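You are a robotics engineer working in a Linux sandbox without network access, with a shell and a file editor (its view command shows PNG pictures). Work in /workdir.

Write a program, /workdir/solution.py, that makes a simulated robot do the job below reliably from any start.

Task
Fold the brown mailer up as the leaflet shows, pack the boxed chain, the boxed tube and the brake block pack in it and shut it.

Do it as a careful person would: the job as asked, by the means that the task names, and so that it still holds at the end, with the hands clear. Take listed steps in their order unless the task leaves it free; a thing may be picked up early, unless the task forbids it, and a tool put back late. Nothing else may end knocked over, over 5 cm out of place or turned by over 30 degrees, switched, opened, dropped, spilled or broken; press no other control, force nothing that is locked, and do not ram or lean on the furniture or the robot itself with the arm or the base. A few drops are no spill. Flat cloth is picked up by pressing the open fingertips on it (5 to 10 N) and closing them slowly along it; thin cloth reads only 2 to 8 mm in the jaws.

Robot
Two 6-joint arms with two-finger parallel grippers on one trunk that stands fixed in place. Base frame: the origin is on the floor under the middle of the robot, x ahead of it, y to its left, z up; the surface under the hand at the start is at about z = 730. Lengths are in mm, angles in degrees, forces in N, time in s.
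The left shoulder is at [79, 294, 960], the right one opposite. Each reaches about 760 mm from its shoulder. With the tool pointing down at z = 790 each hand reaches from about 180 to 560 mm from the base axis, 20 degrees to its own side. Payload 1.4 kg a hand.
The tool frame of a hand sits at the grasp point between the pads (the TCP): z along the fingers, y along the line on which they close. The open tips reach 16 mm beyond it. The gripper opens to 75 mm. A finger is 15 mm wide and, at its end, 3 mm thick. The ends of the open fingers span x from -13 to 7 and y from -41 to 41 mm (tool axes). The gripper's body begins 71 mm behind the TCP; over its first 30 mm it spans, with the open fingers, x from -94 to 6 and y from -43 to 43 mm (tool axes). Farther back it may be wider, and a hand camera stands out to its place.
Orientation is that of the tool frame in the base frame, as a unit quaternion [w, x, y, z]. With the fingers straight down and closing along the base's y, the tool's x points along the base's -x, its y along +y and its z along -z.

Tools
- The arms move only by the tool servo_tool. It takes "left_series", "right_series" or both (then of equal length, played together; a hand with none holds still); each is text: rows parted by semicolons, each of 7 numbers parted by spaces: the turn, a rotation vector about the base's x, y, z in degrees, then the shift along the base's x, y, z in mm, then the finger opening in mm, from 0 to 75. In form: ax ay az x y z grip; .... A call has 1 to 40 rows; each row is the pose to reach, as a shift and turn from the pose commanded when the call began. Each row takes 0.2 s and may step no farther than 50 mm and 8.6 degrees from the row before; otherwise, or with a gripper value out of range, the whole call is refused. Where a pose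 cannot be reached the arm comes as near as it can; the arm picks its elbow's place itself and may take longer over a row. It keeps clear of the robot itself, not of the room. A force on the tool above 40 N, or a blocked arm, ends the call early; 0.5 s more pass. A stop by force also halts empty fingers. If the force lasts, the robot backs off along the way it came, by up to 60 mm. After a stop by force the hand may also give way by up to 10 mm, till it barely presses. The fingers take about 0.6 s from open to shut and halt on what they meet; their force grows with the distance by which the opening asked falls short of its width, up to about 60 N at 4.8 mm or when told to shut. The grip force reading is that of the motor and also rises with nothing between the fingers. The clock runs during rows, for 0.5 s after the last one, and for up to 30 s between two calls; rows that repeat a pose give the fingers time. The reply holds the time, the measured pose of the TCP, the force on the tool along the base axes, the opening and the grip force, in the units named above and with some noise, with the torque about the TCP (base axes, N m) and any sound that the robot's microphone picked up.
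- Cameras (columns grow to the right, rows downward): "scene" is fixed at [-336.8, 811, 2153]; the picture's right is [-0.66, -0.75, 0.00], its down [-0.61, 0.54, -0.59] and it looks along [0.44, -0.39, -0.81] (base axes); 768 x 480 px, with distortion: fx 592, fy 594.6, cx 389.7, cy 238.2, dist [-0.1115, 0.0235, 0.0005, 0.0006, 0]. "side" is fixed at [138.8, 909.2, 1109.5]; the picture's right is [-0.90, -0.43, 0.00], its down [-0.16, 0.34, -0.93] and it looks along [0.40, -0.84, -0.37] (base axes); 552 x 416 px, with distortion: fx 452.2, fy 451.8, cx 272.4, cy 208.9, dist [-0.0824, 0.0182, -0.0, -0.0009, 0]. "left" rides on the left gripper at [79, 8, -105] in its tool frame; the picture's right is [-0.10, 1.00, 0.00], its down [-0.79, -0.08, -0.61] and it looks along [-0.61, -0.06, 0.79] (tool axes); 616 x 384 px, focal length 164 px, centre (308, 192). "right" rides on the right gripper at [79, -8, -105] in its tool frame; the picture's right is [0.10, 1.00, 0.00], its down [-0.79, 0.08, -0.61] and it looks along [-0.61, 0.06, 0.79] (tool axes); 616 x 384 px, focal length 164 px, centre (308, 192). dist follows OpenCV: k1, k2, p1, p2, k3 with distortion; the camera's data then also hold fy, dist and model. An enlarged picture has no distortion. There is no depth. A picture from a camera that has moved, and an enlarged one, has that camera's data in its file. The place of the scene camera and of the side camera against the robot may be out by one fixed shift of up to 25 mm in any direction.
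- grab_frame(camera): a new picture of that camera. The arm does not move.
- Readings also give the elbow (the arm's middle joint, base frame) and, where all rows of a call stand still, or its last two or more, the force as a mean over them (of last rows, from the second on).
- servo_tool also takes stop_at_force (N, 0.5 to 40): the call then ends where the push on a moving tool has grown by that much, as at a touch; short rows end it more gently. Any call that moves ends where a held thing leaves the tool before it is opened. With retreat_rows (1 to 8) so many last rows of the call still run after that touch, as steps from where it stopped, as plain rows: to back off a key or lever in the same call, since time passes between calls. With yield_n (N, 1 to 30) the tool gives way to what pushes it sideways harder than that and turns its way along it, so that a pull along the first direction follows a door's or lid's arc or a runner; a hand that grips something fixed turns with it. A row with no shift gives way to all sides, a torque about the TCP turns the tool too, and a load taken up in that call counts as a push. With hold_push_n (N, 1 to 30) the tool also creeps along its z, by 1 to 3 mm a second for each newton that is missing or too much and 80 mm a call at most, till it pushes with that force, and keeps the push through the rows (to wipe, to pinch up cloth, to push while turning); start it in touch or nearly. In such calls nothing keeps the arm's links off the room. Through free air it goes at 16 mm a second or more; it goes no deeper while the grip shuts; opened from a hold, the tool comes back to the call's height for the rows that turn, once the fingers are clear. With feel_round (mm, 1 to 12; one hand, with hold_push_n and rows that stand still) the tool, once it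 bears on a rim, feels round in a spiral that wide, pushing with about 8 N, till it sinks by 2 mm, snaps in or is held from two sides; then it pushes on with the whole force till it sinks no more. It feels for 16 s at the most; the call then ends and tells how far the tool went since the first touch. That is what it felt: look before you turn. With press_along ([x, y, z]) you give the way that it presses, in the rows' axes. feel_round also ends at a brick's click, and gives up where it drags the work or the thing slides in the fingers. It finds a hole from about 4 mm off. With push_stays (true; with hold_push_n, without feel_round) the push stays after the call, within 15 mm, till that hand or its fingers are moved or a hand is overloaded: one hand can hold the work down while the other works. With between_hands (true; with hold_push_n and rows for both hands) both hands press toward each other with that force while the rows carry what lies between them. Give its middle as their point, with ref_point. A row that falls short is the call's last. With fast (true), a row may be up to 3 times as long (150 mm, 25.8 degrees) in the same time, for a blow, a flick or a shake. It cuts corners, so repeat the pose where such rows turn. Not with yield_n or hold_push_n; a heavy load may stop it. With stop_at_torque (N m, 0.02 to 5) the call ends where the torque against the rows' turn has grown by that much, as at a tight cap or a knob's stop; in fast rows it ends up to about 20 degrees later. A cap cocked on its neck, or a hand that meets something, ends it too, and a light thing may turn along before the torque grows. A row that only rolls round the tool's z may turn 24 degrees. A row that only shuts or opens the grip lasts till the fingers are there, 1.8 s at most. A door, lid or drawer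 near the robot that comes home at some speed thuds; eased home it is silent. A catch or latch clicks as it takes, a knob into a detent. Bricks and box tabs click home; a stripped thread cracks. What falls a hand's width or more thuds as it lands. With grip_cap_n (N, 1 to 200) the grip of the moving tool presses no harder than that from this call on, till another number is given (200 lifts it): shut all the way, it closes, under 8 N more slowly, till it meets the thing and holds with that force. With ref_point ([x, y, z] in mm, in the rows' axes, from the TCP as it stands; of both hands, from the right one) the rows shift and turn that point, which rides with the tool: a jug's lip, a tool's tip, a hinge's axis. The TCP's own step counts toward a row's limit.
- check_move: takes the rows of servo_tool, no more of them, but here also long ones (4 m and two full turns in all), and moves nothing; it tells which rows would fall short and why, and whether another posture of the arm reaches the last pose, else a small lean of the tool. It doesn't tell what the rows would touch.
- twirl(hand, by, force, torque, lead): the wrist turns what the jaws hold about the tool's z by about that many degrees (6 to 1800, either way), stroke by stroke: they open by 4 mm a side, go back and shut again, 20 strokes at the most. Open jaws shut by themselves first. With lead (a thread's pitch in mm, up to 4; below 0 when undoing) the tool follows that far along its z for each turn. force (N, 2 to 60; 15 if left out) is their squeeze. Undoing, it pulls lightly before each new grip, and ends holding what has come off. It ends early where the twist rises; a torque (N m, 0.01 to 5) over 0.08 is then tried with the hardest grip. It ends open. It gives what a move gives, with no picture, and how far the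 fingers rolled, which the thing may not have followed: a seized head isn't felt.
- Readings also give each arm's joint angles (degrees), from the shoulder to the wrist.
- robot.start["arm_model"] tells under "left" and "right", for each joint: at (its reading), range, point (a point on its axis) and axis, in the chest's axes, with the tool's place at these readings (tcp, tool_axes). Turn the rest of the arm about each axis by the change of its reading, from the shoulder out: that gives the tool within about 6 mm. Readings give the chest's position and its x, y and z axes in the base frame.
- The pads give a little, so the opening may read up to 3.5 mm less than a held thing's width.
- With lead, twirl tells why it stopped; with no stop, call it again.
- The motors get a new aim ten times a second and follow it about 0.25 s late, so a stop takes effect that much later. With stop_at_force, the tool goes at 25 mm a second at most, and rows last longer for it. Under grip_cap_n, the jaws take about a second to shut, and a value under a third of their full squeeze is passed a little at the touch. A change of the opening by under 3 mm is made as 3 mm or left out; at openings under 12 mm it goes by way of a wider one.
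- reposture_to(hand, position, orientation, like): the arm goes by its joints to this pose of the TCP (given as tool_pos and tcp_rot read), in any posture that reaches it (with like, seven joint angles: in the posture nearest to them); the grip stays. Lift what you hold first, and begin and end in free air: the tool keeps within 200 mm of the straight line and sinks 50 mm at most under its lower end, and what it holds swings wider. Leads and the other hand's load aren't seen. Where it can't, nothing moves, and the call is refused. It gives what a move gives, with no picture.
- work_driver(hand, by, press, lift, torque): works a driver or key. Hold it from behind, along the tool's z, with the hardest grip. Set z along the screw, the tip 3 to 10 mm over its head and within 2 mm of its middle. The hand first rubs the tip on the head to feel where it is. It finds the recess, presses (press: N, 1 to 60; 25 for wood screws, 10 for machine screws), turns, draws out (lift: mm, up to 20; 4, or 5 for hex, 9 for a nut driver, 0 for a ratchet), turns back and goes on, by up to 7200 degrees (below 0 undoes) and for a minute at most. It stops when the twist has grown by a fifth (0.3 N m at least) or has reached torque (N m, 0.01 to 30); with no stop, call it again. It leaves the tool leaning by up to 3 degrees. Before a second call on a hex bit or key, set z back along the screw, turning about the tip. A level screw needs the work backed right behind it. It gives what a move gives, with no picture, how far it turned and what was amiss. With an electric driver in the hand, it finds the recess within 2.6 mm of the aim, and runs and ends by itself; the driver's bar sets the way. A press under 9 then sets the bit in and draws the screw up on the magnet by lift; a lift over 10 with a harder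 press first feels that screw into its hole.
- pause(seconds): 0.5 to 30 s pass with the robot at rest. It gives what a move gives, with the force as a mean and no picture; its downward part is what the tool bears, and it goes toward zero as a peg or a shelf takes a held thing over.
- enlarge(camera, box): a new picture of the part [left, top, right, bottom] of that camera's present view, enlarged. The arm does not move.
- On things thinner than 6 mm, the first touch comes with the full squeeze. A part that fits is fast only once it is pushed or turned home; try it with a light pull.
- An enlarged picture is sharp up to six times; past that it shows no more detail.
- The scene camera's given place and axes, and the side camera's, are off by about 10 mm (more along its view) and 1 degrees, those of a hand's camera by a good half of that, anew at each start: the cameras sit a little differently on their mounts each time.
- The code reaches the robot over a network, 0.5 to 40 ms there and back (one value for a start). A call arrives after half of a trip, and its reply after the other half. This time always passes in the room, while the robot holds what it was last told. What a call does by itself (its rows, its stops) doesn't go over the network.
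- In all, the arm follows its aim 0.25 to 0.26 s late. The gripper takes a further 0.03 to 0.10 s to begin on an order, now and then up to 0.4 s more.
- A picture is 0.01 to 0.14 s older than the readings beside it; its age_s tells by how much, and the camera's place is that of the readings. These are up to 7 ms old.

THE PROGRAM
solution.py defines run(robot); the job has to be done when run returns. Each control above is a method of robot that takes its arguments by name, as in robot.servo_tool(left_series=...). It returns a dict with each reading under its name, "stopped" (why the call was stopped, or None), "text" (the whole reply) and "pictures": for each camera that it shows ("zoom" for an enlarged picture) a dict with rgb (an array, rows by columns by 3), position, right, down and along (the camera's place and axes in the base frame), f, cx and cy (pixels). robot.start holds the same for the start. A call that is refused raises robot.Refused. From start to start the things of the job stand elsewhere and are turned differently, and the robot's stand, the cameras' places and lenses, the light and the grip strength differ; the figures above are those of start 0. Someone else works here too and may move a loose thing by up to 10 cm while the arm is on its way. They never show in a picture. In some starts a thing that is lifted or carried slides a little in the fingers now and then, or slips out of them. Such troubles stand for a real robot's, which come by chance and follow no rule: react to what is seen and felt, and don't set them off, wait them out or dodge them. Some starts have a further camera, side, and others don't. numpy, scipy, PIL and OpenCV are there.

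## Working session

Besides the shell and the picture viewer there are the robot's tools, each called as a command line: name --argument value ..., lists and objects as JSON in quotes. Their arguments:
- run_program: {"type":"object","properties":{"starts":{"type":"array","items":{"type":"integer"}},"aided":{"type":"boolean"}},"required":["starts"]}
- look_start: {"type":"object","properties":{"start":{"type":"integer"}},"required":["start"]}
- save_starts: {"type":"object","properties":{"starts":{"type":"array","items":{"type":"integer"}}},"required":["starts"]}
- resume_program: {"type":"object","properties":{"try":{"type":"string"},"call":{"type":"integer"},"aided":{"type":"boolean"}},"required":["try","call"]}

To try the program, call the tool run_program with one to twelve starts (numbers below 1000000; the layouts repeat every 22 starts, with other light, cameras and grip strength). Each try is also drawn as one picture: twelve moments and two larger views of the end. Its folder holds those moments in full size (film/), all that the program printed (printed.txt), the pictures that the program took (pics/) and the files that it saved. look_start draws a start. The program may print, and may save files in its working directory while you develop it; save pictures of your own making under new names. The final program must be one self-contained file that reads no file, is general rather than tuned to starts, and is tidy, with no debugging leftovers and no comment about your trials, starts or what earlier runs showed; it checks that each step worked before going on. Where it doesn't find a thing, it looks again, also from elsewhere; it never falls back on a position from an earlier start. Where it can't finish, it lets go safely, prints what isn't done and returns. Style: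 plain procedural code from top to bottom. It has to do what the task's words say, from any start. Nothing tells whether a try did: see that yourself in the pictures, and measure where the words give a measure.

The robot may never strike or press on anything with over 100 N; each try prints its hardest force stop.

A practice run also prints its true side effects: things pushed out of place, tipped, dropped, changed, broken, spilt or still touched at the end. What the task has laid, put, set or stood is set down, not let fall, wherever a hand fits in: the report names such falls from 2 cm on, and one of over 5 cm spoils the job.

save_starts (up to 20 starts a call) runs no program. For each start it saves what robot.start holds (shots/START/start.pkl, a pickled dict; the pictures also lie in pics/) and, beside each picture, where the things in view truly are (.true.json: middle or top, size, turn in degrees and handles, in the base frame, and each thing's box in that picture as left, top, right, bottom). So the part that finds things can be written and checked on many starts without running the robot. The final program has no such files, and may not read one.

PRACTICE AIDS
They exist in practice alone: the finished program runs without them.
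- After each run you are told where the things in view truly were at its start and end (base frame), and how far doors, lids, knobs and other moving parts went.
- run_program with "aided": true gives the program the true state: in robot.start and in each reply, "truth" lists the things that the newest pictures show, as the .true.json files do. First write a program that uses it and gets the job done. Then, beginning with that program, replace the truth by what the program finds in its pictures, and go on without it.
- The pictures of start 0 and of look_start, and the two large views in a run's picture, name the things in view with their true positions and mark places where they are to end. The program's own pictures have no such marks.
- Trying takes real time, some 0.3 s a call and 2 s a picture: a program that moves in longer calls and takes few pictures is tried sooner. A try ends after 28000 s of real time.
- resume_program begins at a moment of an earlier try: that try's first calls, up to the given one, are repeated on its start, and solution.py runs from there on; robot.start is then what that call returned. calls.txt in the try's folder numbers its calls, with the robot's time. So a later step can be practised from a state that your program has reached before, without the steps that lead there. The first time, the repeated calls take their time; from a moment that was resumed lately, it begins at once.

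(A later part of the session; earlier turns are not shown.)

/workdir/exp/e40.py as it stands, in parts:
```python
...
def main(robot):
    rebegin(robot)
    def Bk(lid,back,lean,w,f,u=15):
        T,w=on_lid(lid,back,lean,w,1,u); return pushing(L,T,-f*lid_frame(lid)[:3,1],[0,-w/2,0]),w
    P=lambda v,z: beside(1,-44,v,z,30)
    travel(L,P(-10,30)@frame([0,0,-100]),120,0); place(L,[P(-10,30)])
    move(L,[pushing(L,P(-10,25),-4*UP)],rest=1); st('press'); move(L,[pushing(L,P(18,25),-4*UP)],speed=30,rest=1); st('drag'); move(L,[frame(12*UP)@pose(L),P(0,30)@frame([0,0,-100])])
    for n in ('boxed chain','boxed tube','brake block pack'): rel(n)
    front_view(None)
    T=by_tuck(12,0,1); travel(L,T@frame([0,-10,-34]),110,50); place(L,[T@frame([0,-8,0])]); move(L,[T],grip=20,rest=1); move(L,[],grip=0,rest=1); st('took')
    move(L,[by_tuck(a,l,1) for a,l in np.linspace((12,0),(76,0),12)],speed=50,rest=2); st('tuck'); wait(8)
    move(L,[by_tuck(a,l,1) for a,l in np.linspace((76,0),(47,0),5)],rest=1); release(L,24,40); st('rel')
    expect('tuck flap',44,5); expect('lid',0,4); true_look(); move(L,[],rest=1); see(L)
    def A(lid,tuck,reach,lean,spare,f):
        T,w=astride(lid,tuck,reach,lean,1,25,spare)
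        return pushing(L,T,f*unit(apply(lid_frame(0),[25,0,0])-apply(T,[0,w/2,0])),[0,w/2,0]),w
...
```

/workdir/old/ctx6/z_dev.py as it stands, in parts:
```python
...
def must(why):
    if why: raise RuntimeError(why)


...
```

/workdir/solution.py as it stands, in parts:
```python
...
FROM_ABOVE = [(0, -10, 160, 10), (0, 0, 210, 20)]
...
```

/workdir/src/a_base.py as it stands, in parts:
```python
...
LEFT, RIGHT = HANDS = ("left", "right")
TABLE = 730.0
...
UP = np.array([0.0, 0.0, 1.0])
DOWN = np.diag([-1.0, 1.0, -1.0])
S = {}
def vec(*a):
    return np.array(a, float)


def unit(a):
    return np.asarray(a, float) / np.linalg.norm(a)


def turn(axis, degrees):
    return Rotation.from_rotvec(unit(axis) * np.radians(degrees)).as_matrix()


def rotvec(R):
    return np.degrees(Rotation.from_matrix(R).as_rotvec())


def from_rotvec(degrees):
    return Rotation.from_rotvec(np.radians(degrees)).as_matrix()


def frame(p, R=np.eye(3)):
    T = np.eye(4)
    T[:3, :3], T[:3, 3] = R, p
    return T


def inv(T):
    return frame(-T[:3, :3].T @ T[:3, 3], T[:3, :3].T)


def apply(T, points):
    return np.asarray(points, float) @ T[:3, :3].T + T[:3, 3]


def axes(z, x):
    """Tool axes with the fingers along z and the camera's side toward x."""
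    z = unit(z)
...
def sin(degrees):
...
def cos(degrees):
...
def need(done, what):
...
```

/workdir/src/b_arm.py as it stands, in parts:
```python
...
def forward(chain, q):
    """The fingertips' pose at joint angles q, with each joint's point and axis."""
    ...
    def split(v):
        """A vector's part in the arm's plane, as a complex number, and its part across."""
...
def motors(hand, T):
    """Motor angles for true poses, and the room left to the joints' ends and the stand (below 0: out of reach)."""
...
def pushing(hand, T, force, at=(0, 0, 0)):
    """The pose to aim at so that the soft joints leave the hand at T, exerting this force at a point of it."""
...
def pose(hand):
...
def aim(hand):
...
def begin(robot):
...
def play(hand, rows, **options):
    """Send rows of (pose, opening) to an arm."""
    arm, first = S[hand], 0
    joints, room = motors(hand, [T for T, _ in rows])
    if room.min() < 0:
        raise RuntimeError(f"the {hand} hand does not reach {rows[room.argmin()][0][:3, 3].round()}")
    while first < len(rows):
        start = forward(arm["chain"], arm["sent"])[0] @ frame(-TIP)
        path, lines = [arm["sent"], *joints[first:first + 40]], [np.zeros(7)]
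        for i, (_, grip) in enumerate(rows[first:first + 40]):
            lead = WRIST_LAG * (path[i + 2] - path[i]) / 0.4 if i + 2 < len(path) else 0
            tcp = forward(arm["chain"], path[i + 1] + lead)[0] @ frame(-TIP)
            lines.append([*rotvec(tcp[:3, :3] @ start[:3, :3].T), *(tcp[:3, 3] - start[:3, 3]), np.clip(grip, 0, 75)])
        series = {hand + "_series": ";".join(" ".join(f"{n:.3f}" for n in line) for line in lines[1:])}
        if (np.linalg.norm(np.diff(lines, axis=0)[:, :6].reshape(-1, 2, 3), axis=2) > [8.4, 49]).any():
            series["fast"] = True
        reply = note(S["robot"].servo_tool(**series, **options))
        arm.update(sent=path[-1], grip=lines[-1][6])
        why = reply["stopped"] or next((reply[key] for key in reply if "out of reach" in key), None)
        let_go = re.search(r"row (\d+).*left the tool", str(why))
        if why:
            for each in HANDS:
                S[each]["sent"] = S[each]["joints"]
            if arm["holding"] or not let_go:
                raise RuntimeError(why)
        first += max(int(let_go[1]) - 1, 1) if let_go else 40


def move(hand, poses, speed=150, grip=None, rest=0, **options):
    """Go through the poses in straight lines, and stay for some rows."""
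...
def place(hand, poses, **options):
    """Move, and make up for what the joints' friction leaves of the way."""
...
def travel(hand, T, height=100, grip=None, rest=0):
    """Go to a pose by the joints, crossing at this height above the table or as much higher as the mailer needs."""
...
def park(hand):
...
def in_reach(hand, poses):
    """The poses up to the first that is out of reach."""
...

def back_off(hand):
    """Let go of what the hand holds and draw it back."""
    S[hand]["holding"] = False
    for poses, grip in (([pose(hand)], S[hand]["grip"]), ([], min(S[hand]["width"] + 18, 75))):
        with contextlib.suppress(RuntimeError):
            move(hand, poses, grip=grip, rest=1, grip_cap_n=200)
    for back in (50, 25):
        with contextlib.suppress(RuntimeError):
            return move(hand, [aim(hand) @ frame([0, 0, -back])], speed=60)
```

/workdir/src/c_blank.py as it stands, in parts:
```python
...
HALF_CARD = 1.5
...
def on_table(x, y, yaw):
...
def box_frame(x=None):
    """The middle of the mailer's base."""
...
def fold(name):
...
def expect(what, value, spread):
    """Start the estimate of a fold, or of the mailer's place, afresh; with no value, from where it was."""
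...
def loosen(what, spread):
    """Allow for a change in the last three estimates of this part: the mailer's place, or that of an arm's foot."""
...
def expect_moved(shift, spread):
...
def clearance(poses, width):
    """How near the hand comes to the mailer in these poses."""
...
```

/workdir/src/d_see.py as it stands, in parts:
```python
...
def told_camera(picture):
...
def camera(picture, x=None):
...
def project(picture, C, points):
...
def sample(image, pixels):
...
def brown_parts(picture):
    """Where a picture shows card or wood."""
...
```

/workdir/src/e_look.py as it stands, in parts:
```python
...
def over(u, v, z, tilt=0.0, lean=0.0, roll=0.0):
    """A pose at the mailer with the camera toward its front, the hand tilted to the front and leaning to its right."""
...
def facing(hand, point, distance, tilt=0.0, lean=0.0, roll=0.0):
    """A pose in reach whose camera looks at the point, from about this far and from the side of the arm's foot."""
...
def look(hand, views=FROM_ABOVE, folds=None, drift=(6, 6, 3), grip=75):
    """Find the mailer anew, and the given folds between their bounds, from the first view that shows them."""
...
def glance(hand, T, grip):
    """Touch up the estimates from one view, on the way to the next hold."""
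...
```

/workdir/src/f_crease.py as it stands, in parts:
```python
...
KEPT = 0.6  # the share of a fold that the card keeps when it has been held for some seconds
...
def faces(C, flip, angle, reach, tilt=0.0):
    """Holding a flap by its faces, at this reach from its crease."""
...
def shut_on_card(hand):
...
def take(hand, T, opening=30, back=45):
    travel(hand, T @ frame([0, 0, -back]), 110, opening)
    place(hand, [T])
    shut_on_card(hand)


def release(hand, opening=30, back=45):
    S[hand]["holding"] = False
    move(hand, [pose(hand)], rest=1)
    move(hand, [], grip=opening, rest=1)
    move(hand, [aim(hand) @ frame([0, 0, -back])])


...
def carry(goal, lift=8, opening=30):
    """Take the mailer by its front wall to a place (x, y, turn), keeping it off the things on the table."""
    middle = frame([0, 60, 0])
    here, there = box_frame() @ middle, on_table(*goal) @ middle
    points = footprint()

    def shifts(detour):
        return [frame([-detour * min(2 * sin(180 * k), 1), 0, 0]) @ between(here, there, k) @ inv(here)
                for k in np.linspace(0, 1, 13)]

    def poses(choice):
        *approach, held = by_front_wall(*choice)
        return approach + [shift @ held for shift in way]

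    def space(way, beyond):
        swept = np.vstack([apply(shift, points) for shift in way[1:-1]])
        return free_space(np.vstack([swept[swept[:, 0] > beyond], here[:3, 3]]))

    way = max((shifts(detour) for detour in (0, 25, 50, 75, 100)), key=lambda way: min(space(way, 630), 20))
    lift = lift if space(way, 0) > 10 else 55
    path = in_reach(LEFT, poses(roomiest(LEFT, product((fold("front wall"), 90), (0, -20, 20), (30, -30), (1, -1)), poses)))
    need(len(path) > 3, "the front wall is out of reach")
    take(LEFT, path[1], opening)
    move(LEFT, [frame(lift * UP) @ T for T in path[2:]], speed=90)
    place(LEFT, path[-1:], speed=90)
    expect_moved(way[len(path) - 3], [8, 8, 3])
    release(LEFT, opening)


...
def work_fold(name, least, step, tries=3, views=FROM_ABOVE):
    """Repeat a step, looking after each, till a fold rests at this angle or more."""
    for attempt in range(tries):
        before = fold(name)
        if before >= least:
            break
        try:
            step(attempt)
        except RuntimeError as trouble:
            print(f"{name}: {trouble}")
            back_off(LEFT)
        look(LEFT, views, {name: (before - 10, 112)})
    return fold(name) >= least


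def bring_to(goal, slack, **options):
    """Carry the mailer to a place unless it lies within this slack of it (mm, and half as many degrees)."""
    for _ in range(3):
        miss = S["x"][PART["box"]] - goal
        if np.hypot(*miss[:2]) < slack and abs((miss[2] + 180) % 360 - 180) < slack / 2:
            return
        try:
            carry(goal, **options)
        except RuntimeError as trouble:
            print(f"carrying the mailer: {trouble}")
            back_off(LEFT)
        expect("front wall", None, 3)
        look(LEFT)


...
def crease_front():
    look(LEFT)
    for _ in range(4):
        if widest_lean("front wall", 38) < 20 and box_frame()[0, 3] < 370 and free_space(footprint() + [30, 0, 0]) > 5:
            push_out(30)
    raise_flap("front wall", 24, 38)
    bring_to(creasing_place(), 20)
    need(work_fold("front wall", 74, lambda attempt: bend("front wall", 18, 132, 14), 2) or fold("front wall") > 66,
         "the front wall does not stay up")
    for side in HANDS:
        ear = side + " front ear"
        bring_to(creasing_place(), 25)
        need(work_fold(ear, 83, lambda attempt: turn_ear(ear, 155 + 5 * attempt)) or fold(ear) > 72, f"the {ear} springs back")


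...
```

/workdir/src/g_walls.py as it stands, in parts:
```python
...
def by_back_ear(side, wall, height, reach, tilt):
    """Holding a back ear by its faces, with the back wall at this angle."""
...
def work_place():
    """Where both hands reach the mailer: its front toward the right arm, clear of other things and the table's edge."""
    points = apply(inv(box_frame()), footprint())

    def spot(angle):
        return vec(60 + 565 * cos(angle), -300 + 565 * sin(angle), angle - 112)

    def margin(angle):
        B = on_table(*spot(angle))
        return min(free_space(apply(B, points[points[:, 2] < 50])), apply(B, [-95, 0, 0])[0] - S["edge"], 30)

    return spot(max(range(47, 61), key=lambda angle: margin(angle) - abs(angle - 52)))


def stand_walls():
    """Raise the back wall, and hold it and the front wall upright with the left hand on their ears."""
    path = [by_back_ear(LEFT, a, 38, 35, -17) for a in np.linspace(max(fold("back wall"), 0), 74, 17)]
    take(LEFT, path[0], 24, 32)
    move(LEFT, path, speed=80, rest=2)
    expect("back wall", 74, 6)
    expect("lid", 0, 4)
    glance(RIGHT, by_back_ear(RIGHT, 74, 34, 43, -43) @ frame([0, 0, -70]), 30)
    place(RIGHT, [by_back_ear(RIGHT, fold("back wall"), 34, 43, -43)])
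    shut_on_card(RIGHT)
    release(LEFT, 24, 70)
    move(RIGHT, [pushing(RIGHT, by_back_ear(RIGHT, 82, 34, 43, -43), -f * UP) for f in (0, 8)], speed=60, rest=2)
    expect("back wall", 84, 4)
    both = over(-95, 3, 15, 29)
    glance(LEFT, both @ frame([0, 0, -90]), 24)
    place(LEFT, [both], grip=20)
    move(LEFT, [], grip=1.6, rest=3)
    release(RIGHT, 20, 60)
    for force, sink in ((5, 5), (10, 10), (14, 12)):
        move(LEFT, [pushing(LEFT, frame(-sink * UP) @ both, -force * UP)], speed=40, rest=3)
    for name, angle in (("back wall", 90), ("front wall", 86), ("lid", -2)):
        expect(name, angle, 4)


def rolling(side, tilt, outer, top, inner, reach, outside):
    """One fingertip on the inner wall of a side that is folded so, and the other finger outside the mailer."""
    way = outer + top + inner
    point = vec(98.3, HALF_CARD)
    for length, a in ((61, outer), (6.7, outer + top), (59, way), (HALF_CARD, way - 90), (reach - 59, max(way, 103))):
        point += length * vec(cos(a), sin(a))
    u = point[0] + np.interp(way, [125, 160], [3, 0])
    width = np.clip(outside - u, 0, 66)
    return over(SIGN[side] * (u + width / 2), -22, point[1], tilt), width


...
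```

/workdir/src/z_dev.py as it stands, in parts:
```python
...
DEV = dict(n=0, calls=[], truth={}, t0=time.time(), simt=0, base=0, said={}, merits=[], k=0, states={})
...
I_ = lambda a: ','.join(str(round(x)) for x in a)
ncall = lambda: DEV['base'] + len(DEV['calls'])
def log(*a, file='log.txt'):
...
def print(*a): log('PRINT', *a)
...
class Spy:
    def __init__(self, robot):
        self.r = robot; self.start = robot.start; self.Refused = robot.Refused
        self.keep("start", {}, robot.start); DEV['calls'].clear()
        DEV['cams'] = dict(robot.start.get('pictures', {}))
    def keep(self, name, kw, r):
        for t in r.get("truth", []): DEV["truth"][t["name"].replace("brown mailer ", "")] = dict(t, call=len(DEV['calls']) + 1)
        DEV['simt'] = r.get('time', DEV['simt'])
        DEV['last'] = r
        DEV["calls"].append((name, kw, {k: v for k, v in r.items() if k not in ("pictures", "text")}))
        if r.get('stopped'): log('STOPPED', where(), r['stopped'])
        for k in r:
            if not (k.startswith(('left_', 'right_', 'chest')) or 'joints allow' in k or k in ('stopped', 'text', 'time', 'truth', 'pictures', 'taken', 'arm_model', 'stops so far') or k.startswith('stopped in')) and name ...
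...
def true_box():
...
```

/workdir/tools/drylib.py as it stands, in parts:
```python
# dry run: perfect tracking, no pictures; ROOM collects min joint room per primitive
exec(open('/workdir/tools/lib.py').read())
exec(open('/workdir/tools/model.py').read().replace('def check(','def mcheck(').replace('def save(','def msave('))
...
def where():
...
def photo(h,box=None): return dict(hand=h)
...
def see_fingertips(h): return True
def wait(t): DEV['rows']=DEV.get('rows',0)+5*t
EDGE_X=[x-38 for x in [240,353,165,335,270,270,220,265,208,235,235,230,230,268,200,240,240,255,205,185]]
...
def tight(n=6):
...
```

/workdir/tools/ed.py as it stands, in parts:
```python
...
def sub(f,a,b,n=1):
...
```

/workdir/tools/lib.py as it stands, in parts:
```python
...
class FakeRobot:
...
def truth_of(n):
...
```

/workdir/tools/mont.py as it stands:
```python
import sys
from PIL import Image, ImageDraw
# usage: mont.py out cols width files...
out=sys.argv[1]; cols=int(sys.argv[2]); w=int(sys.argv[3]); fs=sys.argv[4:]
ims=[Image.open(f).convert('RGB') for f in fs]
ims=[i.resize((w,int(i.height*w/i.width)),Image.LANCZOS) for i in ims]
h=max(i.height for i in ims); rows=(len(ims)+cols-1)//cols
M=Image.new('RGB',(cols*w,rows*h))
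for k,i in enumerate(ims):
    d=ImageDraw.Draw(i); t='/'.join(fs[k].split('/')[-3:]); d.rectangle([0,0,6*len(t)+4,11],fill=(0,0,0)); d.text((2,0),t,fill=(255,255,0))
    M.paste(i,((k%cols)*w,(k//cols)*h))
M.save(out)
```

```bash
cd /workdir && cat > src/h_pack.py <<'E'
# ---------------------------------------------------------------- packing with the right hand
# A carton's frame sits in the middle of its underside, with x along its length.
CHAIN, TUBE, BRAKES = "boxed chain", "boxed tube", "brake block pack"
CARTONS = {CHAIN: vec(88, 52, 20), TUBE: vec(92, 44, 32), BRAKES: vec(74, 36, 18)}
BOARD = 9.0
ROUND = np.array([cos(np.arange(0, 360, 6)), sin(np.arange(0, 360, 6))])


def corners(T, size):
    return apply(T, np.array(list(product((-0.5, 0.5), (-0.5, 0.5), (0, 1)))) * size)


def patches(picture, name):
    """The outlines of the largest patches of a carton's colour."""
    r, g, b = np.moveaxis(np.log(cv2.blur(picture["rgb"].astype(np.float32), (3, 3)) + 4), 2, 0)
    colour = {CHAIN: (g - b > 1.15) & (r - g < 0.6), TUBE: b - r > 0.62, BRAKES: r - g > 0.8}[name]
    colour = cv2.morphologyEx(colour.astype(np.uint8), cv2.MORPH_OPEN, np.ones((3, 3)))
    outlines = cv2.findContours(cv2.morphologyEx(colour, cv2.MORPH_CLOSE, np.ones((7, 7))), cv2.RETR_EXTERNAL,
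                                cv2.CHAIN_APPROX_SIMPLE)[0]
    hulls = sorted((cv2.convexHull(outline) for outline in outlines), key=cv2.contourArea)[-3:]
    return [hull[:, 0].astype(float) for hull in hulls if cv2.contourArea(hull) > 150]


def fit_carton(picture, patch, T, size, spread):
    """Shift and turn a carton, within these spreads, till its outline fits a patch; tells what share is amiss."""
    C, extent = camera(picture), (patch @ ROUND).max(0) + 1.5

    def moved(z):
        return T @ frame((z * spread)[:3], from_rotvec((z * spread)[3:]))

    def overhang(z):
        return (project(picture, C, corners(moved(z), size)) @ ROUND).max(0) - extent

    def misses(z):
        miss = overhang(z) / 3
        return np.r_[np.where(miss > 0, np.sqrt(np.log1p(miss ** 2)), miss), z]

    fit = least_squares(misses, np.zeros(6), max_nfev=40)
    return np.percentile(np.abs(overhang(fit.x)), 60) / extent.mean(), fit.cost, moved(fit.x)


def support(picture, T, size):
    """The height of what a carton lies on: the mailer, the grey board or the table."""
    if (np.abs(apply(inv(box_frame()), T[:3, 3])[:2]) < [90, 57]).all():
        return TABLE + 2 * HALF_CARD
    ring = apply(T, np.c_[ROUND.T / np.abs(ROUND).max(0)[:, None] * (size[:2] / 2 + 7), np.zeros(ROUND.shape[1])])
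    wood = sample(brown_parts(picture).astype(np.float32), project(picture, camera(picture), ring))
    return TABLE + BOARD * ((wood > 0.5).mean() < 0.25)


def spot_carton(picture, name):
    """Note where a carton lies, flat or on its side, if the picture shows it."""
    C, finds = camera(picture), []
    for patch in patches(picture, name):
        ray = C[:3, :3] @ vec(*((patch.min(0) + patch.max(0)) / 2 - [picture["cx"], picture["cy"]]), picture["f"])
        x, y, _ = C[:3, 3] + ray * (TABLE + 20 - C[2, 3]) / min(ray[2], -0.01)
        fits = [(*fit_carton(picture, patch, frame(6 * UP) @ on_table(x, y, yaw), size, vec(30, 30, 3, 0, 0, 60)), size)
                for size in (CARTONS[name], CARTONS[name][[0, 2, 1]]) for yaw in (0, 60, 120)]
        finds.append(min(fits, key=lambda fit: fit[1] * (1.6 if fit[3][2] > fit[3][1] else 1)))
    amiss, _, T, size = min(finds, key=lambda fit: fit[0], default=[1] * 4)
    if amiss > 0.13:
        return False
    T[2, 3] = support(picture, T, size)
    fits = [fit_carton(picture, patch, T, size, vec(10, 10, 0, 0, 0, 10)) for patch in patches(picture, name)]
    S[name] = min(fits, key=lambda fit: fit[1])[2], size
    return True


def look_for(name):
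    """Find a carton: where it was last seen, or else wherever it may lie."""
    places = [(430, -240), (600, -150), (300, -280), (500, -400), (400, -30), box_frame()[:2, 3]]
    for x, y in ([S[name][0][:2, 3]] if name in S else []) + places:
        tilt = np.interp(np.hypot(x - 60, y + 300), [300, 600], [0, 25])
        travel(RIGHT, facing(RIGHT, vec(x, y, TABLE), 290, tilt), 110, 75, rest=2)
        picture = photo(RIGHT)
        if name in [each for each in CARTONS if (each == name or each not in S) and spot_carton(picture, each)]:
            return
    raise RuntimeError(f"the {name} is not to be seen")


def hand_turn(tilt, lean):
    return turn([1, 0, 0], lean) @ turn([0, 1, 0], -tilt) @ DOWN


def best_hold(holds, opening, height):
    """The first of these poses that the hand reaches, also from above, and in which it is clear of the mailer."""
    holds = np.array(holds)
    room = np.minimum(motors(RIGHT, holds)[1], motors(RIGHT, frame(height * UP) @ holds)[1])
    need(room.max() > 3, "the place is out of reach")
    return max(holds[room > 3][:60], key=lambda T: min(clearance([frame(z * UP) @ T for z in (0, 7, 14, 21)], opening), 4))


def plan_grip(name):
    """A grip across a carton, tilted as the mailer will need it, that leans sideways no more than it must."""
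    T, (_, width, height) = S[name]
    choices = sorted(product((0, 180), (28, 22, 34, 16, 40, 46, 8), range(-30, 31, 3), (0, -12, 12)),
                     key=lambda c: abs(c[2]) + 0.3 * abs(c[1] - 28) + 0.3 * abs(c[3]))
    return best_hold([T @ frame([along, 0, max(height - 14, 4 + width / 2 * sin(abs(lean)), 6)], turn(UP, end) @ hand_turn(tilt, lean))
                      for end, tilt, lean, along in choices], width + 8, 40)


def lean_of(T):
    return np.degrees(np.arcsin(T[2, 1]))


def in_mailer(name):
    """A carton's corners in the mailer's frame."""
    return apply(inv(box_frame()), corners(*S[name]))


def inside(name):
    return (np.abs(in_mailer(name).mean(0)[:2]) < [90, 57]).all()


def pick(name):
    """Take a carton and lift it; tells where it sits in the hand."""
    for _ in range(4):
        before, G = S[name][0], plan_grip(name)
        travel(RIGHT, in_reach(RIGHT, [frame(z * UP) @ G for z in (40, 60, 80)])[-1], 85, 75, rest=2)
        if not spot_carton(photo(RIGHT), name):
            look_for(name)
        elif np.linalg.norm((S[name][0] - before)[:3, 3]) < 15:
            break
    (T, size), G = S[name], plan_grip(name)
    slant = sin(abs(lean_of(G)))
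    opening = size[1] + (9 if inside(name) else 18)
    above = frame((opening - size[1]) / 2 * slant * UP) @ G
    move(RIGHT, [frame((aim(RIGHT) - G)[2, 3] * UP) @ G], grip=opening, rest=1)
    place(RIGHT, [above], speed=80)
    move(RIGHT, [G], grip=0, grip_cap_n=14, rest=2)
    need(abs(S[RIGHT]["width"] - size[1]) < 7, f"the fingers missed the {name}")
    S[RIGHT]["holding"] = True
    held = inv(pose(RIGHT)) @ T
    held[1, 3] -= apply(held, [0, 0, size[2] / 2])[1]
    move(RIGHT, [frame(40 * UP) @ G], speed=60)
    return held


def slot(name, side):
    """How far from the mailer's middle a carton is to lie: the chain in the middle, the others beside it."""
    if name == CHAIN:
        return -3 * side
    s = side if name == TUBE else -side
    return s * min((min((s * in_mailer(CHAIN)[:, 0]).max(), 35) + 84) / 2, 79 - S[name][1][1] / 2)


def put(name, held, u):
    """Set a held carton down in the mailer, at this distance from its middle."""
    size = S[name][1]

    def setting(tilt, lean):
        R = hand_turn(tilt, lean)
        along = R @ held[:3, 0]
        T = frame(0, turn(UP, 90 - np.degrees(np.arctan(along[1] / along[0]))) @ R)
        points = corners(T @ held, size)
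        return box_frame() @ frame(vec(u, 3, 2 * HALF_CARD) - [*points.mean(0)[:2], min(points[:, 2].min(), -4)]) @ T

    def plan():
        ways = sorted(product(range(18, 44, 2), range(-20, 21, 2)), key=lambda way: -(hand_turn(*way) @ held[:3, 2])[2])
        return best_hold([setting(*way) for way in ways], size[1] + 6, 72)

    above = frame(72 * UP - 8 * box_frame()[:3, 1])
    travel(RIGHT, above @ plan(), 55, rest=2)
    picture = photo(RIGHT, [98, 50, 518, 312])
    loosen("box", (4, 4, 2))
    fit_mailer(picture)
    fits = [fit_carton(picture, patch, pose(RIGHT) @ held, size, vec(8, 1, 4, 5, 8, 2)) for patch in patches(picture, name)]
    need(fits and S[RIGHT]["width"] > size[1] - 7, f"the {name} has slipped out")
    held = inv(pose(RIGHT)) @ min(fits, key=lambda fit: fit[1])[2]
    T = plan()
    place(RIGHT, [above @ T, frame(8 * UP) @ T], speed=70)
    S[RIGHT]["holding"] = False
    move(RIGHT, [frame(-9 * UP) @ aim(RIGHT)], speed=30, rest=1)
    move(RIGHT, [T], grip=S[RIGHT]["width"] + 7, grip_cap_n=200, rest=2)
    S[name] = T @ held, size
    move(RIGHT, [frame(30 * UP) @ T, above @ T], speed=70)


def lies_well(name):
    """Whether a carton lies in the mailer, clear of where the lid's flaps come down."""
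    points = in_mailer(name)
    return np.abs(points[:, 0]).max() < 82 and -51 < points[:, 1].min() < 20


def pack():
    park(LEFT)
    for name in CARTONS:
        if name not in S:
            look_for(name)
    side = 1 if lean_of(plan_grip(TUBE)) > lean_of(plan_grip(BRAKES)) - 1 else -1
    for _ in range(10):
        name = next((name for name in CARTONS if not lies_well(name)), None)
        if not name:
            break
        try:
            put(name, pick(name), slot(name, side))
        except RuntimeError as trouble:
            print(f"{name}: {trouble}")
            back_off(RIGHT)
        picture = look(RIGHT, [(0, -5, 110, 28), (0, -30, 130, 30)], drift=(3, 3, 1))
        for each in CARTONS:
            if (each == name or inside(each)) and not spot_carton(picture, each):
                look_for(each)
    need(all(inside(name) for name in CARTONS), "not all cartons are in the mailer")
    park(RIGHT)
E
python3 - <<'E'
exec(open('/workdir/tools/ed.py').read())
s='''# ---------------------------------------------------------------- shutting the lid with the left hand
FROM_SIDE = [(70, -20, 190, 0, 11, 90), (-70, -20, 190, 0, -11, -90), (0, -70, 130, 35)]
SHUTTING_PLACE = vec(418, 150, -113)


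def lid_frame(angle):
    """On the lid's hinge: z leads along the lid, y out of its top."""
    return box_frame() @ frame([0, 59, 62.5], turn([1, 0, 0], angle))


def by_wing(s, angle, tilt):
    """Holding a wing of the upright lid by its faces, from above and outside."""
    wing = lid_frame(0) @ frame([s * 87.4, 0, 71], turn(UP, -s * angle))
    return wing @ frame([s * 38, 0, 0], axes([-s * sin(tilt), 0, -cos(tilt)], [s, 0, 0]))


def tuck_frame(angle, u=0.0):
    return lid_frame(0) @ frame([u, 0, 114.3], turn([1, 0, 0], angle))


def by_tuck(angle):
    """Holding the upright lid's tuck flap by its faces."""
    return tuck_frame(angle) @ frame([0, 0, 32], axes(-UP, [1, 0, 0]))


def one_finger(point, lean, width, force):
    """A row with the front fingertip at a point, exerting a force; with a width below 0, the rear one."""
    T = frame(point, over(0, 0, 0, lean, 0, 90)[:3, :3]) @ frame([0, -width / 2, 0])
    return pushing(LEFT, T, force, [0, width / 2, 0]), abs(width)


def astride_tuck(angle, reach, lean, spare, force):
    """One fingertip on the tuck flap, pushing toward the lid's hinge, and the other behind the upright lid."""
    point = apply(tuck_frame(angle, 25), [0, HALF_CARD, reach])
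    width = min((reach * sin(angle) + HALF_CARD * (1 - cos(angle))) / cos(lean) + spare, 75)
    return one_finger(point, lean, width, force * unit(apply(lid_frame(0), [25, 0, 0]) - point))


def on_lid(angle, back, lean, width, force):
    """The rear fingertip on the lid, this far behind its front edge."""
    lid = lid_frame(angle)
    return one_finger(apply(lid, [15, HALF_CARD, 114.3 - back]), lean, -width, -force * lid[:3, 1])


def go_through(row, stages, steps, **options):
    rows = [row(*stage) for a, b in zip(stages, stages[1:]) for stage in [*np.linspace(a, b, steps + 1)[1:], b, b]]
    play(LEFT, rows, **options)


def turn_wing(side, top):
    name, s = side + " lid wing", SIGN[side]
    angles = np.linspace(max(fold(name), 28), top, 16)
    first = next((tilt for tilt in (68, 64) if motors(LEFT, by_wing(s, angles[0], tilt) @ frame([0, 0, -34]))[1] > 5), 60)
    path = in_reach(LEFT, [by_wing(s, a, first) for a in angles])
    need(path, "the wing is out of reach")
    take(LEFT, path[0], 56 if fold(name) < 50 else 34, 34)
    move(LEFT, path, speed=50, rest=2)
    wait(12)
    move(LEFT, [by_wing(s, a, first) for a in np.linspace(angles[len(path) - 1], 93, 6)], rest=1)
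    release(LEFT, 20, 40)
    expect(name, KEPT * (top - 10), 8)
    expect("lid", None, 4)


def turn_tuck():
    T = by_tuck(max(fold("tuck flap"), 12))
    travel(LEFT, T @ frame([0, -10, -34]), 110, 50)
    place(LEFT, [T @ frame([0, -8, 0])])
    move(LEFT, [T], grip=20, rest=1)
    shut_on_card(LEFT)
    move(LEFT, [by_tuck(a) for a in np.linspace(max(fold("tuck flap"), 12), 76, 12)], speed=50, rest=2)
    wait(8)
    move(LEFT, [by_tuck(a) for a in np.linspace(76, 47, 5)], rest=1)
    release(LEFT, 24, 40)
    expect("tuck flap", 44, 6)
    expect("lid", None, 4)


def squeeze_tuck(top):
    stages = [(42, 44, 10, 20, 0), (80, 43, 8, 12, 3), (115, 42, 4, 4, 4), (top, 42, 0, 0, 4)]
    T, width = astride_tuck(*stages[0])
    travel(LEFT, frame(20 * UP) @ T, 200, width)
    place(LEFT, [T])
    go_through(astride_tuck, stages, 8)
    wait(12)
    go_through(astride_tuck, [stages[-1], (115, 42, 2, 6, 2), (60, 42, 2, 18, 0)], 5)
    expect("tuck flap", KEPT * top, 6)
    expect("lid", None, 4)


def bend_lid():
    stages = [(-4, 12, 2, 75, 0), (20, 14, 12, 75, 1.5), (45, 16, 20, 75, 2), (66, 18, 20, 75, 2)]
    travel(LEFT, on_lid(-5, -10, 2, 75, 0)[0], 200, 75)
    go_through(on_lid, stages[:1] + stages, 8, grip_cap_n=10)
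    wait(8)
    go_through(on_lid, [stages[-1], (33, 16, 20, 75, 0)], 4)
    move(LEFT, [frame(80 * UP) @ aim(LEFT)])
    expect("lid", 30, 6)
    expect("tuck flap", None, 4)


def tuck_in():
    """Lower the lid with one finger, while the other steers the tuck flap in behind the front wall."""
    now = min(fold("lid"), 48)
    stages = [(now - 5, 33, 10, 75, 0), (now, 34, 10, 75, 1), (50, 35, 19, 75, 3), (50, 35, 19, 40, 3), (60, 35, 29, 40, 3),
              (69, 35, 38, 40, 3), (71, 35, 24, 46, 3), (73, 35, 15, 62, 3), (80, 35, 5, 70, 3), (90, 35, 5, 70, 3),
              (90, 35, 5, 70, 9)]
    travel(LEFT, on_lid(now - 8, 0, 10, 75, 0)[0], 160, 75)
    place(LEFT, [on_lid(*stages[0])[0]])
    go_through(on_lid, stages[:6], 6, grip_cap_n=10)
    go_through(on_lid, stages[5:], 5)
    wait(10)
    move(LEFT, [frame(z * UP) @ pose(LEFT) for z in (0, 60)], speed=50, grip_cap_n=200)
    expect("lid", 88, 6)
    expect("tuck flap", 90, 4)


def crease_lid():
    look(LEFT, FROM_FRONT)
    bring_to(SHUTTING_PLACE, 16, FROM_FRONT, lift=0, opening=18)
    for side in HANDS:
        wing = side + " lid wing"
        for top in (152, 156, 160, 160):
            if fold(wing) < 87:
                bring_to(SHUTTING_PLACE, 24, FROM_FRONT, lift=0, opening=18)
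                work_fold(wing, 87, lambda attempt: turn_wing(side, top), 1, FROM_SIDE)
        need(fold(wing) > 80, f"the {wing} springs back")
    bring_to(SHUTTING_PLACE, 24, FROM_FRONT, lift=0, opening=18)
    need(work_fold("tuck flap", 34, lambda attempt: turn_tuck(), 3, FROM_SIDE), "the tuck flap does not bend")
    work_fold("tuck flap", 80, lambda attempt: squeeze_tuck(150 + 3 * attempt), 3, FROM_SIDE)


def shut_lid():
    need(work_fold("lid", 20, lambda attempt: bend_lid(), 3, FROM_SIDE), "the lid does not bend")
    need(work_fold("lid", 85, lambda attempt: tuck_in(), 3, FROM_SIDE), "the lid does not stay shut")
'''
open('src/i_lid.py','w').write(s)
sub('f_crease','def bring_to(goal, slack, **options):','def bring_to(goal, slack, views=FROM_ABOVE, **options):')
sub('f_crease','''        expect("front wall", None, 3)
        look(LEFT)''','''        expect("front wall", None, 3)
        look(LEFT, views)''')
sub('f_crease','lift = lift if space(way, 0) > 10 else 55','lift = 55 if lift and space(way, 0) < 10 else lift')
E
cat > tools/d1.py <<'E'
exec(open('/workdir/tools/drylib.py').read())
GAPS='-g' in sys.argv
play0=play
def play(h,P,**o):
    play0(h,P,**o)
    if h==R and P[-1][1]==0 and ('pick' in where() or 'put' in where()): S[h]['width']=S[DEV['name']][1][1]
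def patches(p,n): return [0]
def fit_carton(p,patch,T,size,spread): return 0,0,T
pick0=pick
def pick(n): DEV['name']=n; return pick0(n)
for n in [int(a) for a in sys.argv[1:] if a.isdigit()] or range(20):
    begin(FakeRobot(n)); TT=truth_of(n); m=TT['brown mailer']; S['edge']=EDGE_X[n]; DEV['rows']=0
    def fit_mailer(*a):
        if len(a)>2 and a[2]>200: expect('box',[*m['centre'][:2],m['yaw']],1)
        return True
    def spot_carton(p,k):
        if k not in S: S[k]=frame(9*UP)@on_table(*TT[k]['centre'][:2],TT[k]['yaw']),CARTONS[k]
        return True
    try:
        for f in 'survey crease_front crease_sides to_work_place stand_walls join_walls pack crease_lid shut_lid'.split(): globals()[f]()
    except RuntimeError as e: print(f,e)
    print(n,round(DEV['rows']*.2),tight(4))
E
sed -i 's/^def wait(t)/def need(done,what):\n    if not done and "missed" not in what: raise RuntimeError(what)\ndef wait(t)/' tools/drylib.py; time python3 tools/d1.py -g 0 1
```

```text
0 910 {'park>travel': 3, 'bend>grab': 2, 'bend': 2, 'take>travel': 2, 'roll_side': -11, 'PLATE roll_side': 0, 'turn_wing>take': 1, 'turn_wing>release': 3, 'turn_tuck': 3}
1 934 {'park>travel': 2, 'bend>grab': 2, 'take>travel': 2, 'roll_side': -11, 'PLATE roll_side': 0, 'pick>travel': 2, 'put>travel': 2, 'turn_wing>take': 1, 'turn_wing>release': 3, 'turn_tuck': 3}
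real	0m46.598s
user	0m45.652s
sys	0m0.141s
```

```bash
cd /workdir && cat > /tmp/t3.py <<'E'
exec(open('/workdir/tools/drylib.py').read())
begin(FakeRobot(0))
def pr(t,h,P):
    q,r=motors(h,P); print(t,*[f"{b:.0f}({I_(a[2:])})" for a,b in zip(q,r)])
for ph in (47,52,58):
    expect('box',[60+565*cos(ph),-300+565*sin(ph),ph-112],1)
    pr(ph,L,[by_back_ear(L,a,38,35,t)@frame([0,0,-b]) for a,t,b in ((0,-17,32),(0,-17,0),(0,-12,32),(74,-17,0),(74,-17,70))])
for Q in ((418,150,-113),(400,158,-113),(435,143,-113)):
    expect('box',Q,1)
    for t in (68,60,54): pr(t,L,[by_wing(s,a,t)@frame([0,0,-b]) for s,a,b in ((-1,28,34),(1,28,34),(1,93,40),(1,158,0))])
    pr('tuck',L,[by_tuck(12)@frame([0,-10,-34]),by_tuck(76),by_tuck(47)@frame([0,0,-40])])
E
python3 /tmp/t3.py
```

```text
47 -34(14,99,82,26) -22(14,95,82,26) -5(27,89,84,27) 20(142,-31,132,36) 16(146,-13,139,47)
52 10(57,78,82,26) 17(63,71,82,26) 18(67,70,84,27) 10(152,-32,136,42) 9(153,-4,143,58)
58 23(85,65,83,25) 30(90,58,83,25) 30(92,58,85,26) -1(163,-28,140,51) -9(157,15,146,79)
68 -1(63,89,25,-119) -0(65,87,155,118) 3(159,-46,104,6) 21(108,21,23,-69)
60 9(68,79,31,-108) 10(70,78,149,108) 11(151,-26,102,7) 30(105,28,32,-69)
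54 13(70,75,37,-102) 14(71,74,143,102) 18(144,-13,101,8) 36(102,32,38,-69)
tuck 17(69,71,89,84) 3(159,-70,79,87) 28(134,9,83,83)
68 -5(69,89,26,-123) -4(71,88,155,122) -1(163,-46,106,7) 21(113,21,23,-70)
60 7(74,79,32,-111) 8(75,78,148,110) 7(155,-25,104,8) 30(110,27,32,-70)
54 13(76,75,37,-105) 14(77,73,143,104) 15(147,-13,102,9) 36(108,31,38,-70)
tuck 19(76,69,89,83) -2(164,-72,78,87) 24(138,10,82,83)
68 -1(57,89,24,-116) 1(59,87,156,115) 7(155,-46,103,5) 22(103,22,24,-67)
60 8(62,80,31,-106) 9(64,79,149,105) 15(147,-27,101,7) 30(100,29,32,-68)
54 12(64,76,36,-100) 13(66,75,144,99) 22(140,-14,100,7) 36(97,34,38,-68)
tuck 14(62,74,89,84) 7(155,-68,80,88) 31(131,8,83,84)
```

```bash
cd /workdir && python3 - <<'E'
exec(open('/workdir/tools/ed.py').read())
sub('f_crease','''    move(hand, [aim(hand) @ frame([0, 0, -back])])
''','''    move(hand, [drawn_back(hand, aim(hand), back)])
''')
sub('f_crease','travel(hand, T @ frame([0, 0, -back]), 110, opening)','travel(hand, drawn_back(hand, T, back), 110, opening)')
put('b_arm','''
def drawn_back(hand, T, back):
    """A pose drawn back along the fingers, as far as the arm allows."""
    poses = [T @ frame([0, 0, -k]) for k in np.linspace(0, back, 7)]
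    return poses[np.argmin(np.r_[motors(hand, poses[1:])[1] > 0.5, False])]
''','in_reach')
put('b_arm','''
def back_off(hand):
    """Let go of what the hand holds and draw it back."""
    S[hand]["holding"] = False
    T, wider = pose(hand), min(S[hand]["width"] + 18, 75)
    for goal, grip in ((T, S[hand]["grip"]), (T, wider), (drawn_back(hand, T, 50), wider)):
        with contextlib.suppress(RuntimeError):
            move(hand, [goal], 60, grip, 1)
    move(hand, [], rest=1, grip_cap_n=200)
''')
sub('b_arm','    if room.min() < 0:\n','    if room.min() < min(motors(hand, aim(hand))[1], 0) - 2:\n')
sub('g_walls','range(47, 61)','range(53, 58)')
sub('g_walls','abs(angle - 52)','2 * angle')
sub('g_walls','''    path = [by_back_ear(LEFT, a, 38, 35, -17) for a in np.linspace(max(fold("back wall"), 0), 74, 17)]
    take(LEFT, path[0], 24, 32)
    move(LEFT, path, speed=80, rest=2)
    expect("back wall", 74, 6)
    expect("lid", 0, 4)
    glance(RIGHT, by_back_ear(RIGHT, 74, 34, 43, -43) @ frame([0, 0, -70]), 30)
    place(RIGHT, [by_back_ear(RIGHT, fold("back wall"), 34, 43, -43)])
''','''    tilt = next((t for t in range(-20, -5, 3) if motors(LEFT, by_back_ear(LEFT, 0, 46, 64, t))[1] > 3), -5)
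    angles = np.linspace(max(fold("back wall"), 0), 57 - tilt, 17)
    path = in_reach(LEFT, [by_back_ear(LEFT, a, 38, 35, tilt) for a in angles])
    need(len(path) > 13, "the back wall is out of reach")
    take(LEFT, path[0], 24, 32)
    move(LEFT, path, speed=80, rest=2)
    raised = angles[len(path) - 1]
    expect("back wall", raised, 6)
    expect("lid", 0, 4)
    glance(RIGHT, by_back_ear(RIGHT, raised, 34, 43, 31 - raised) @ frame([0, 0, -70]), 30)
    place(RIGHT, [by_back_ear(RIGHT, fold("back wall"), 34, 43, 31 - raised)])
''')
sub('g_walls','by_back_ear(RIGHT, 82, 34, 43, -43)','by_back_ear(RIGHT, 82, 34, 43, 31 - raised)')
sub('g_walls','-22, point[1], tilt), width','-22, point[1], tilt - np.interp(u, [160, 200], [0, 10])), width')
sub('i_lid','vec(418, 150, -113)','vec(426, 145, -113)')
sub('i_lid','''    first = next((tilt for tilt in (68, 64) if motors(LEFT, by_wing(s, angles[0], tilt) @ frame([0, 0, -34]))[1] > 5), 60)
    path = in_reach(LEFT, [by_wing(s, a, first) for a in angles])
''','''    tilt = next((t for t in (68, 64, 60) if motors(LEFT, [by_wing(s, a, t) @ frame([0, 0, -25]) for a in angles])[1].min() > 4), 56)
    path = in_reach(LEFT, [by_wing(s, a, tilt) for a in angles])
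''')
sub('i_lid','by_wing(s, a, first)','by_wing(s, a, tilt)')
sub('i_lid','''    move(LEFT, [by_tuck(a) for a in np.linspace(max(fold("tuck flap"), 12), 76, 12)], speed=50, rest=2)
    wait(8)
    move(LEFT, [by_tuck(a) for a in np.linspace(76, 47, 5)], rest=1)
''','''    move(LEFT, in_reach(LEFT, [by_tuck(a) for a in np.linspace(max(fold("tuck flap"), 12), 76, 16)]), speed=50, rest=2)
    wait(8)
    move(LEFT, [by_tuck(a) for a in (64, 56, 47)], rest=1)
''')
E
python3 - <<'E'
p='/workdir/tools/d1.py'; s=open(p).read()
s=s.replace("    def fit_mailer(*a):","    rng=np.random.default_rng(n)\n    for k in (0,15): S['x'][k:k+6]=rng.normal(size=6)*[1,.5,.7,2,1,2]\n    def fit_mailer(*a):")
s=s.replace("pick0=pick","em0=expect_moved\ndef expect_moved(*a): em0(*a); S['x'][30:33]+=rng.normal(size=3)*[6,6,2]\npick0=pick")
open(p,'w').write(s)
E
sed -i 's/tight(4)/tight(1)/' tools/d1.py; (python3 tools/d1.py 0 1 2 3 4 5 6 7 8 9 > /tmp/a.txt & python3 tools/d1.py 10 11 12 13 14 15 16 17 18 19 > /tmp/b.txt; wait; cat /tmp/a.txt /tmp/b.txt)
```

```text
0 913 {}
1 934 {}
2 910 {}
3 923 {}
4 922 {}
5 915 {'bend>grab': 0, 'bend': 0}
6 934 {'bend>grab': 0, 'bend': 0}
7 918 {}
8 957 {}
9 935 {'bend>grab': 0, 'bend': 0}
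10 924 {}
11 965 {}
12 978 {}
13 913 {}
14 934 {}
15 914 {}
16 918 {}
17 912 {'bend>grab': -1, 'bend': -1}
18 936 {}
19 914 {}
```

```bash
cd /workdir && sed -i 's/bend("front wall", 18, 132, 14)/bend("front wall", 10, 132, 14)/' src/f_crease.py && cat >> src/z_dev.py <<'E'


def dev_spot(p, name, inner=spot_carton):
    ok = inner(p, name); t = DEV['truth'].get(name); n = len(DEV['calls'])
    if 'robot' in S and hasattr(S['robot'], 'keep'):
        if not p.get('kept'):
            p['kept'] = 1; pickle.dump(dict(p=dict(p, rgb=cv2.imencode('.png', p['rgb'])[1]), x=S['x'], doubt=S['doubt'], truth=DEV['truth'], chain=S[R]['chain'], call=n), open(f"look{ncall():04d}.pkl", 'wb'))
        txt = ''
        if ok:
            T = S[name][0]; txt = ('in' + I_(in_mailer(name).mean(0)[:2]) if inside(name) else 'at' + I_(T[:3, 3])) + (' SIDE' if S[name][1][2] > S[name][1][1] else '')
            if t and t['call'] >= n - 1:
                txt += ' err' + I_(corners(*S[name]).mean(0) - t['centre']) + f",{(rotvec(T[:3, :3])[2] - t['yaw'] + 90) % 180 - 90:.0f}"
                if inside(name): txt += ' true' + I_(apply(inv(true_box()), t['centre'])[:2])
        log('spot', name.split()[-1], txt if ok else 'FAILED')
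    return ok
spot_carton = dev_spot
E
cat > tools/t10.py <<'E'
exec(open('/workdir/tools/lib.py').read())
for n in range(20):
    r=FakeRobot(n); begin(r); p=dict(r.start['pictures']['right']); k=1.83; T=truth_of(n)
    p['rgb']=cv2.resize(p['rgb'],None,fx=k,fy=k,interpolation=cv2.INTER_CUBIC)
    for a in ('f','cx','cy'): p[a]*=k
    q=S[R]['joints']; p.update(hand=R,joints=q,width=75,mount=inv(forward(S[R]['chain'],q)[0])@told_camera(p)); out=[]; t0=time.time()
    for name in CARTONS:
        ok=spot_carton(p,name); t=T[name]
        out.append(f"{len(patches(p,name))}:"+(I_([*(corners(*S[name]).mean(0)-t['centre']),(rotvec(S[name][0][:3,:3])[2]-t['yaw']+90)%180-90]) if ok else '-'))
    print(n,*out,f'{time.time()-t0:.1f}s')
E
python3 tools/t10.py
```

```text
0 3:- 3:- 3:0,6,0,-2 1.6s
1 2:-205,-727,0,36 3:-351,-742,0,-51 0:- 1.5s
2 3:7,12,0,0 3:- 1:4,10,0,2 1.2s
3 3:-14,-491,0,13 3:10,-5,0,-2 2:15,-14,0,10 1.6s
4 3:-137,-737,16,-38 3:-371,-723,0,17 2:- 1.6s
5 3:-232,-728,0,14 3:-476,-691,0,-39 2:- 1.4s
6 3:10,-7,-9,5 3:12,-10,0,5 2:4,2,0,5 1.7s
7 3:-41,-436,0,26 3:-10,9,0,-2 2:- 1.3s
8 3:- 3:3,-1,0,4 3:- 1.8s
9 3:-152,-741,0,55 3:-240,-735,0,43 0:- 1.0s
10 3:- 3:- 2:- 1.2s
11 3:0,11,0,-1 3:0,12,0,1 2:-1,11,0,0 1.3s
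12 3:-128,-727,16,-16 3:-395,-682,0,46 3:- 1.3s
13 3:-154,-703,16,5 3:-285,-676,0,-70 2:- 1.5s
14 3:5,-452,16,84 3:-7,-4,0,1 3:-5,1,0,-2 1.9s
15 3:- 3:11,-7,0,0 3:12,-6,0,-2 1.9s
16 3:-29,-414,0,90 3:- 3:- 1.6s
17 3:-119,-794,0,59 3:-333,-697,0,72 1:- 1.2s
18 3:-19,-793,0,52 3:- 3:22,-20,0,-4 1.8s
19 3:-2,0,0,4 3:16,-7,6,19 2:-4,6,0,4 1.2s
```

```bash
cd /workdir && python3 tools/mont.py v/a.png 2 616 shots/{3,10,12,16}/pics/*right.png
```

```text
(no output)
```

View /workdir/v/a.png

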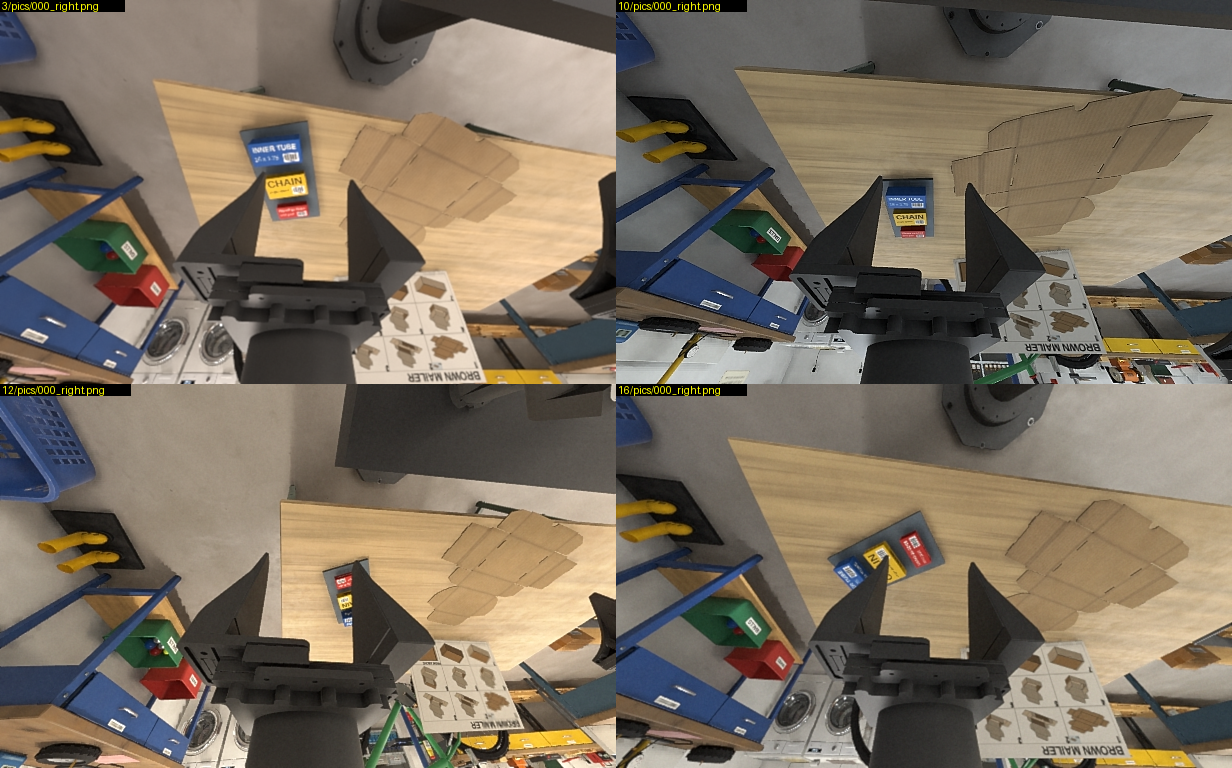

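```bash
cd /workdir && python3 - <<'E'
exec(open('/workdir/tools/ed.py').read())
put('h_pack','''
def over_table(picture, patch):
    """Where over the table a patch of a picture lies."""
    C = camera(picture)
    ray = C[:3, :3] @ vec(*((patch.min(0) + patch.max(0)) / 2 - [picture["cx"], picture["cy"]]), picture["f"])
    return (C[:3, 3] + ray * (TABLE + 20 - C[2, 3]) / min(ray[2], -0.01))[:2]
''','corners')
sub('h_pack','''    hulls = sorted((cv2.convexHull(outline) for outline in outlines), key=cv2.contourArea)[-3:]
    return [hull[:, 0].astype(float) for hull in hulls if cv2.contourArea(hull) > 150]
''','''    hulls = sorted((cv2.convexHull(outline)[:, 0] for outline in outlines), key=cv2.contourArea)
    return [hull for hull in hulls
            if cv2.contourArea(hull) > 150 and (np.abs(over_table(picture, hull) - [480, -80]) < [340, 480]).all()][-2:]
''')
sub('h_pack','''    C, finds = camera(picture), []
''','''    finds = []
''')
sub('h_pack','''        ray = C[:3, :3] @ vec(*((patch.min(0) + patch.max(0)) / 2 - [picture["cx"], picture["cy"]]), picture["f"])
        x, y, _ = C[:3, 3] + ray * (TABLE + 20 - C[2, 3]) / min(ray[2], -0.01)
''','''        x, y = over_table(picture, patch)
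''')
E
python3 tools/t10.py | cut -d' ' -f1-4 | paste - -; python3 tools/build.py survey,crease_front,crease_sides,to_work_place,stand_walls,join_walls,pack,crease_lid,shut_lid
```

```text
0 1:- 2:- 2:0,6,0,-2	1 0:- 1:- 0:-
2 1:7,12,0,0 1:10,15,0,-2 1:4,10,0,2	3 1:- 1:10,-5,0,-2 1:15,-14,0,10
4 0:- 0:- 0:-	5 1:- 0:- 2:-
6 1:10,-7,-9,5 1:12,-10,0,5 2:4,2,0,5	7 1:- 1:-10,9,0,-2 1:-
8 1:- 1:3,-1,0,4 1:-	9 1:- 1:11,24,0,-2 0:-
10 1:- 1:-20,14,0,3 1:-	11 1:0,11,0,-1 1:0,12,0,1 1:-1,11,0,0
12 0:- 0:- 1:-	13 0:- 1:- 0:-
14 1:-1,-4,-9,-3 1:-7,-4,0,1 1:-5,1,0,-2	15 1:- 1:11,-7,0,0 1:12,-6,0,-2
16 1:8,11,-9,-6 1:- 2:-	17 1:- 2:- 1:-
18 2:- 1:25,-15,0,-3 1:22,-20,0,-4	19 1:-2,0,0,4 1:16,-7,6,19 1:-4,6,0,4
```

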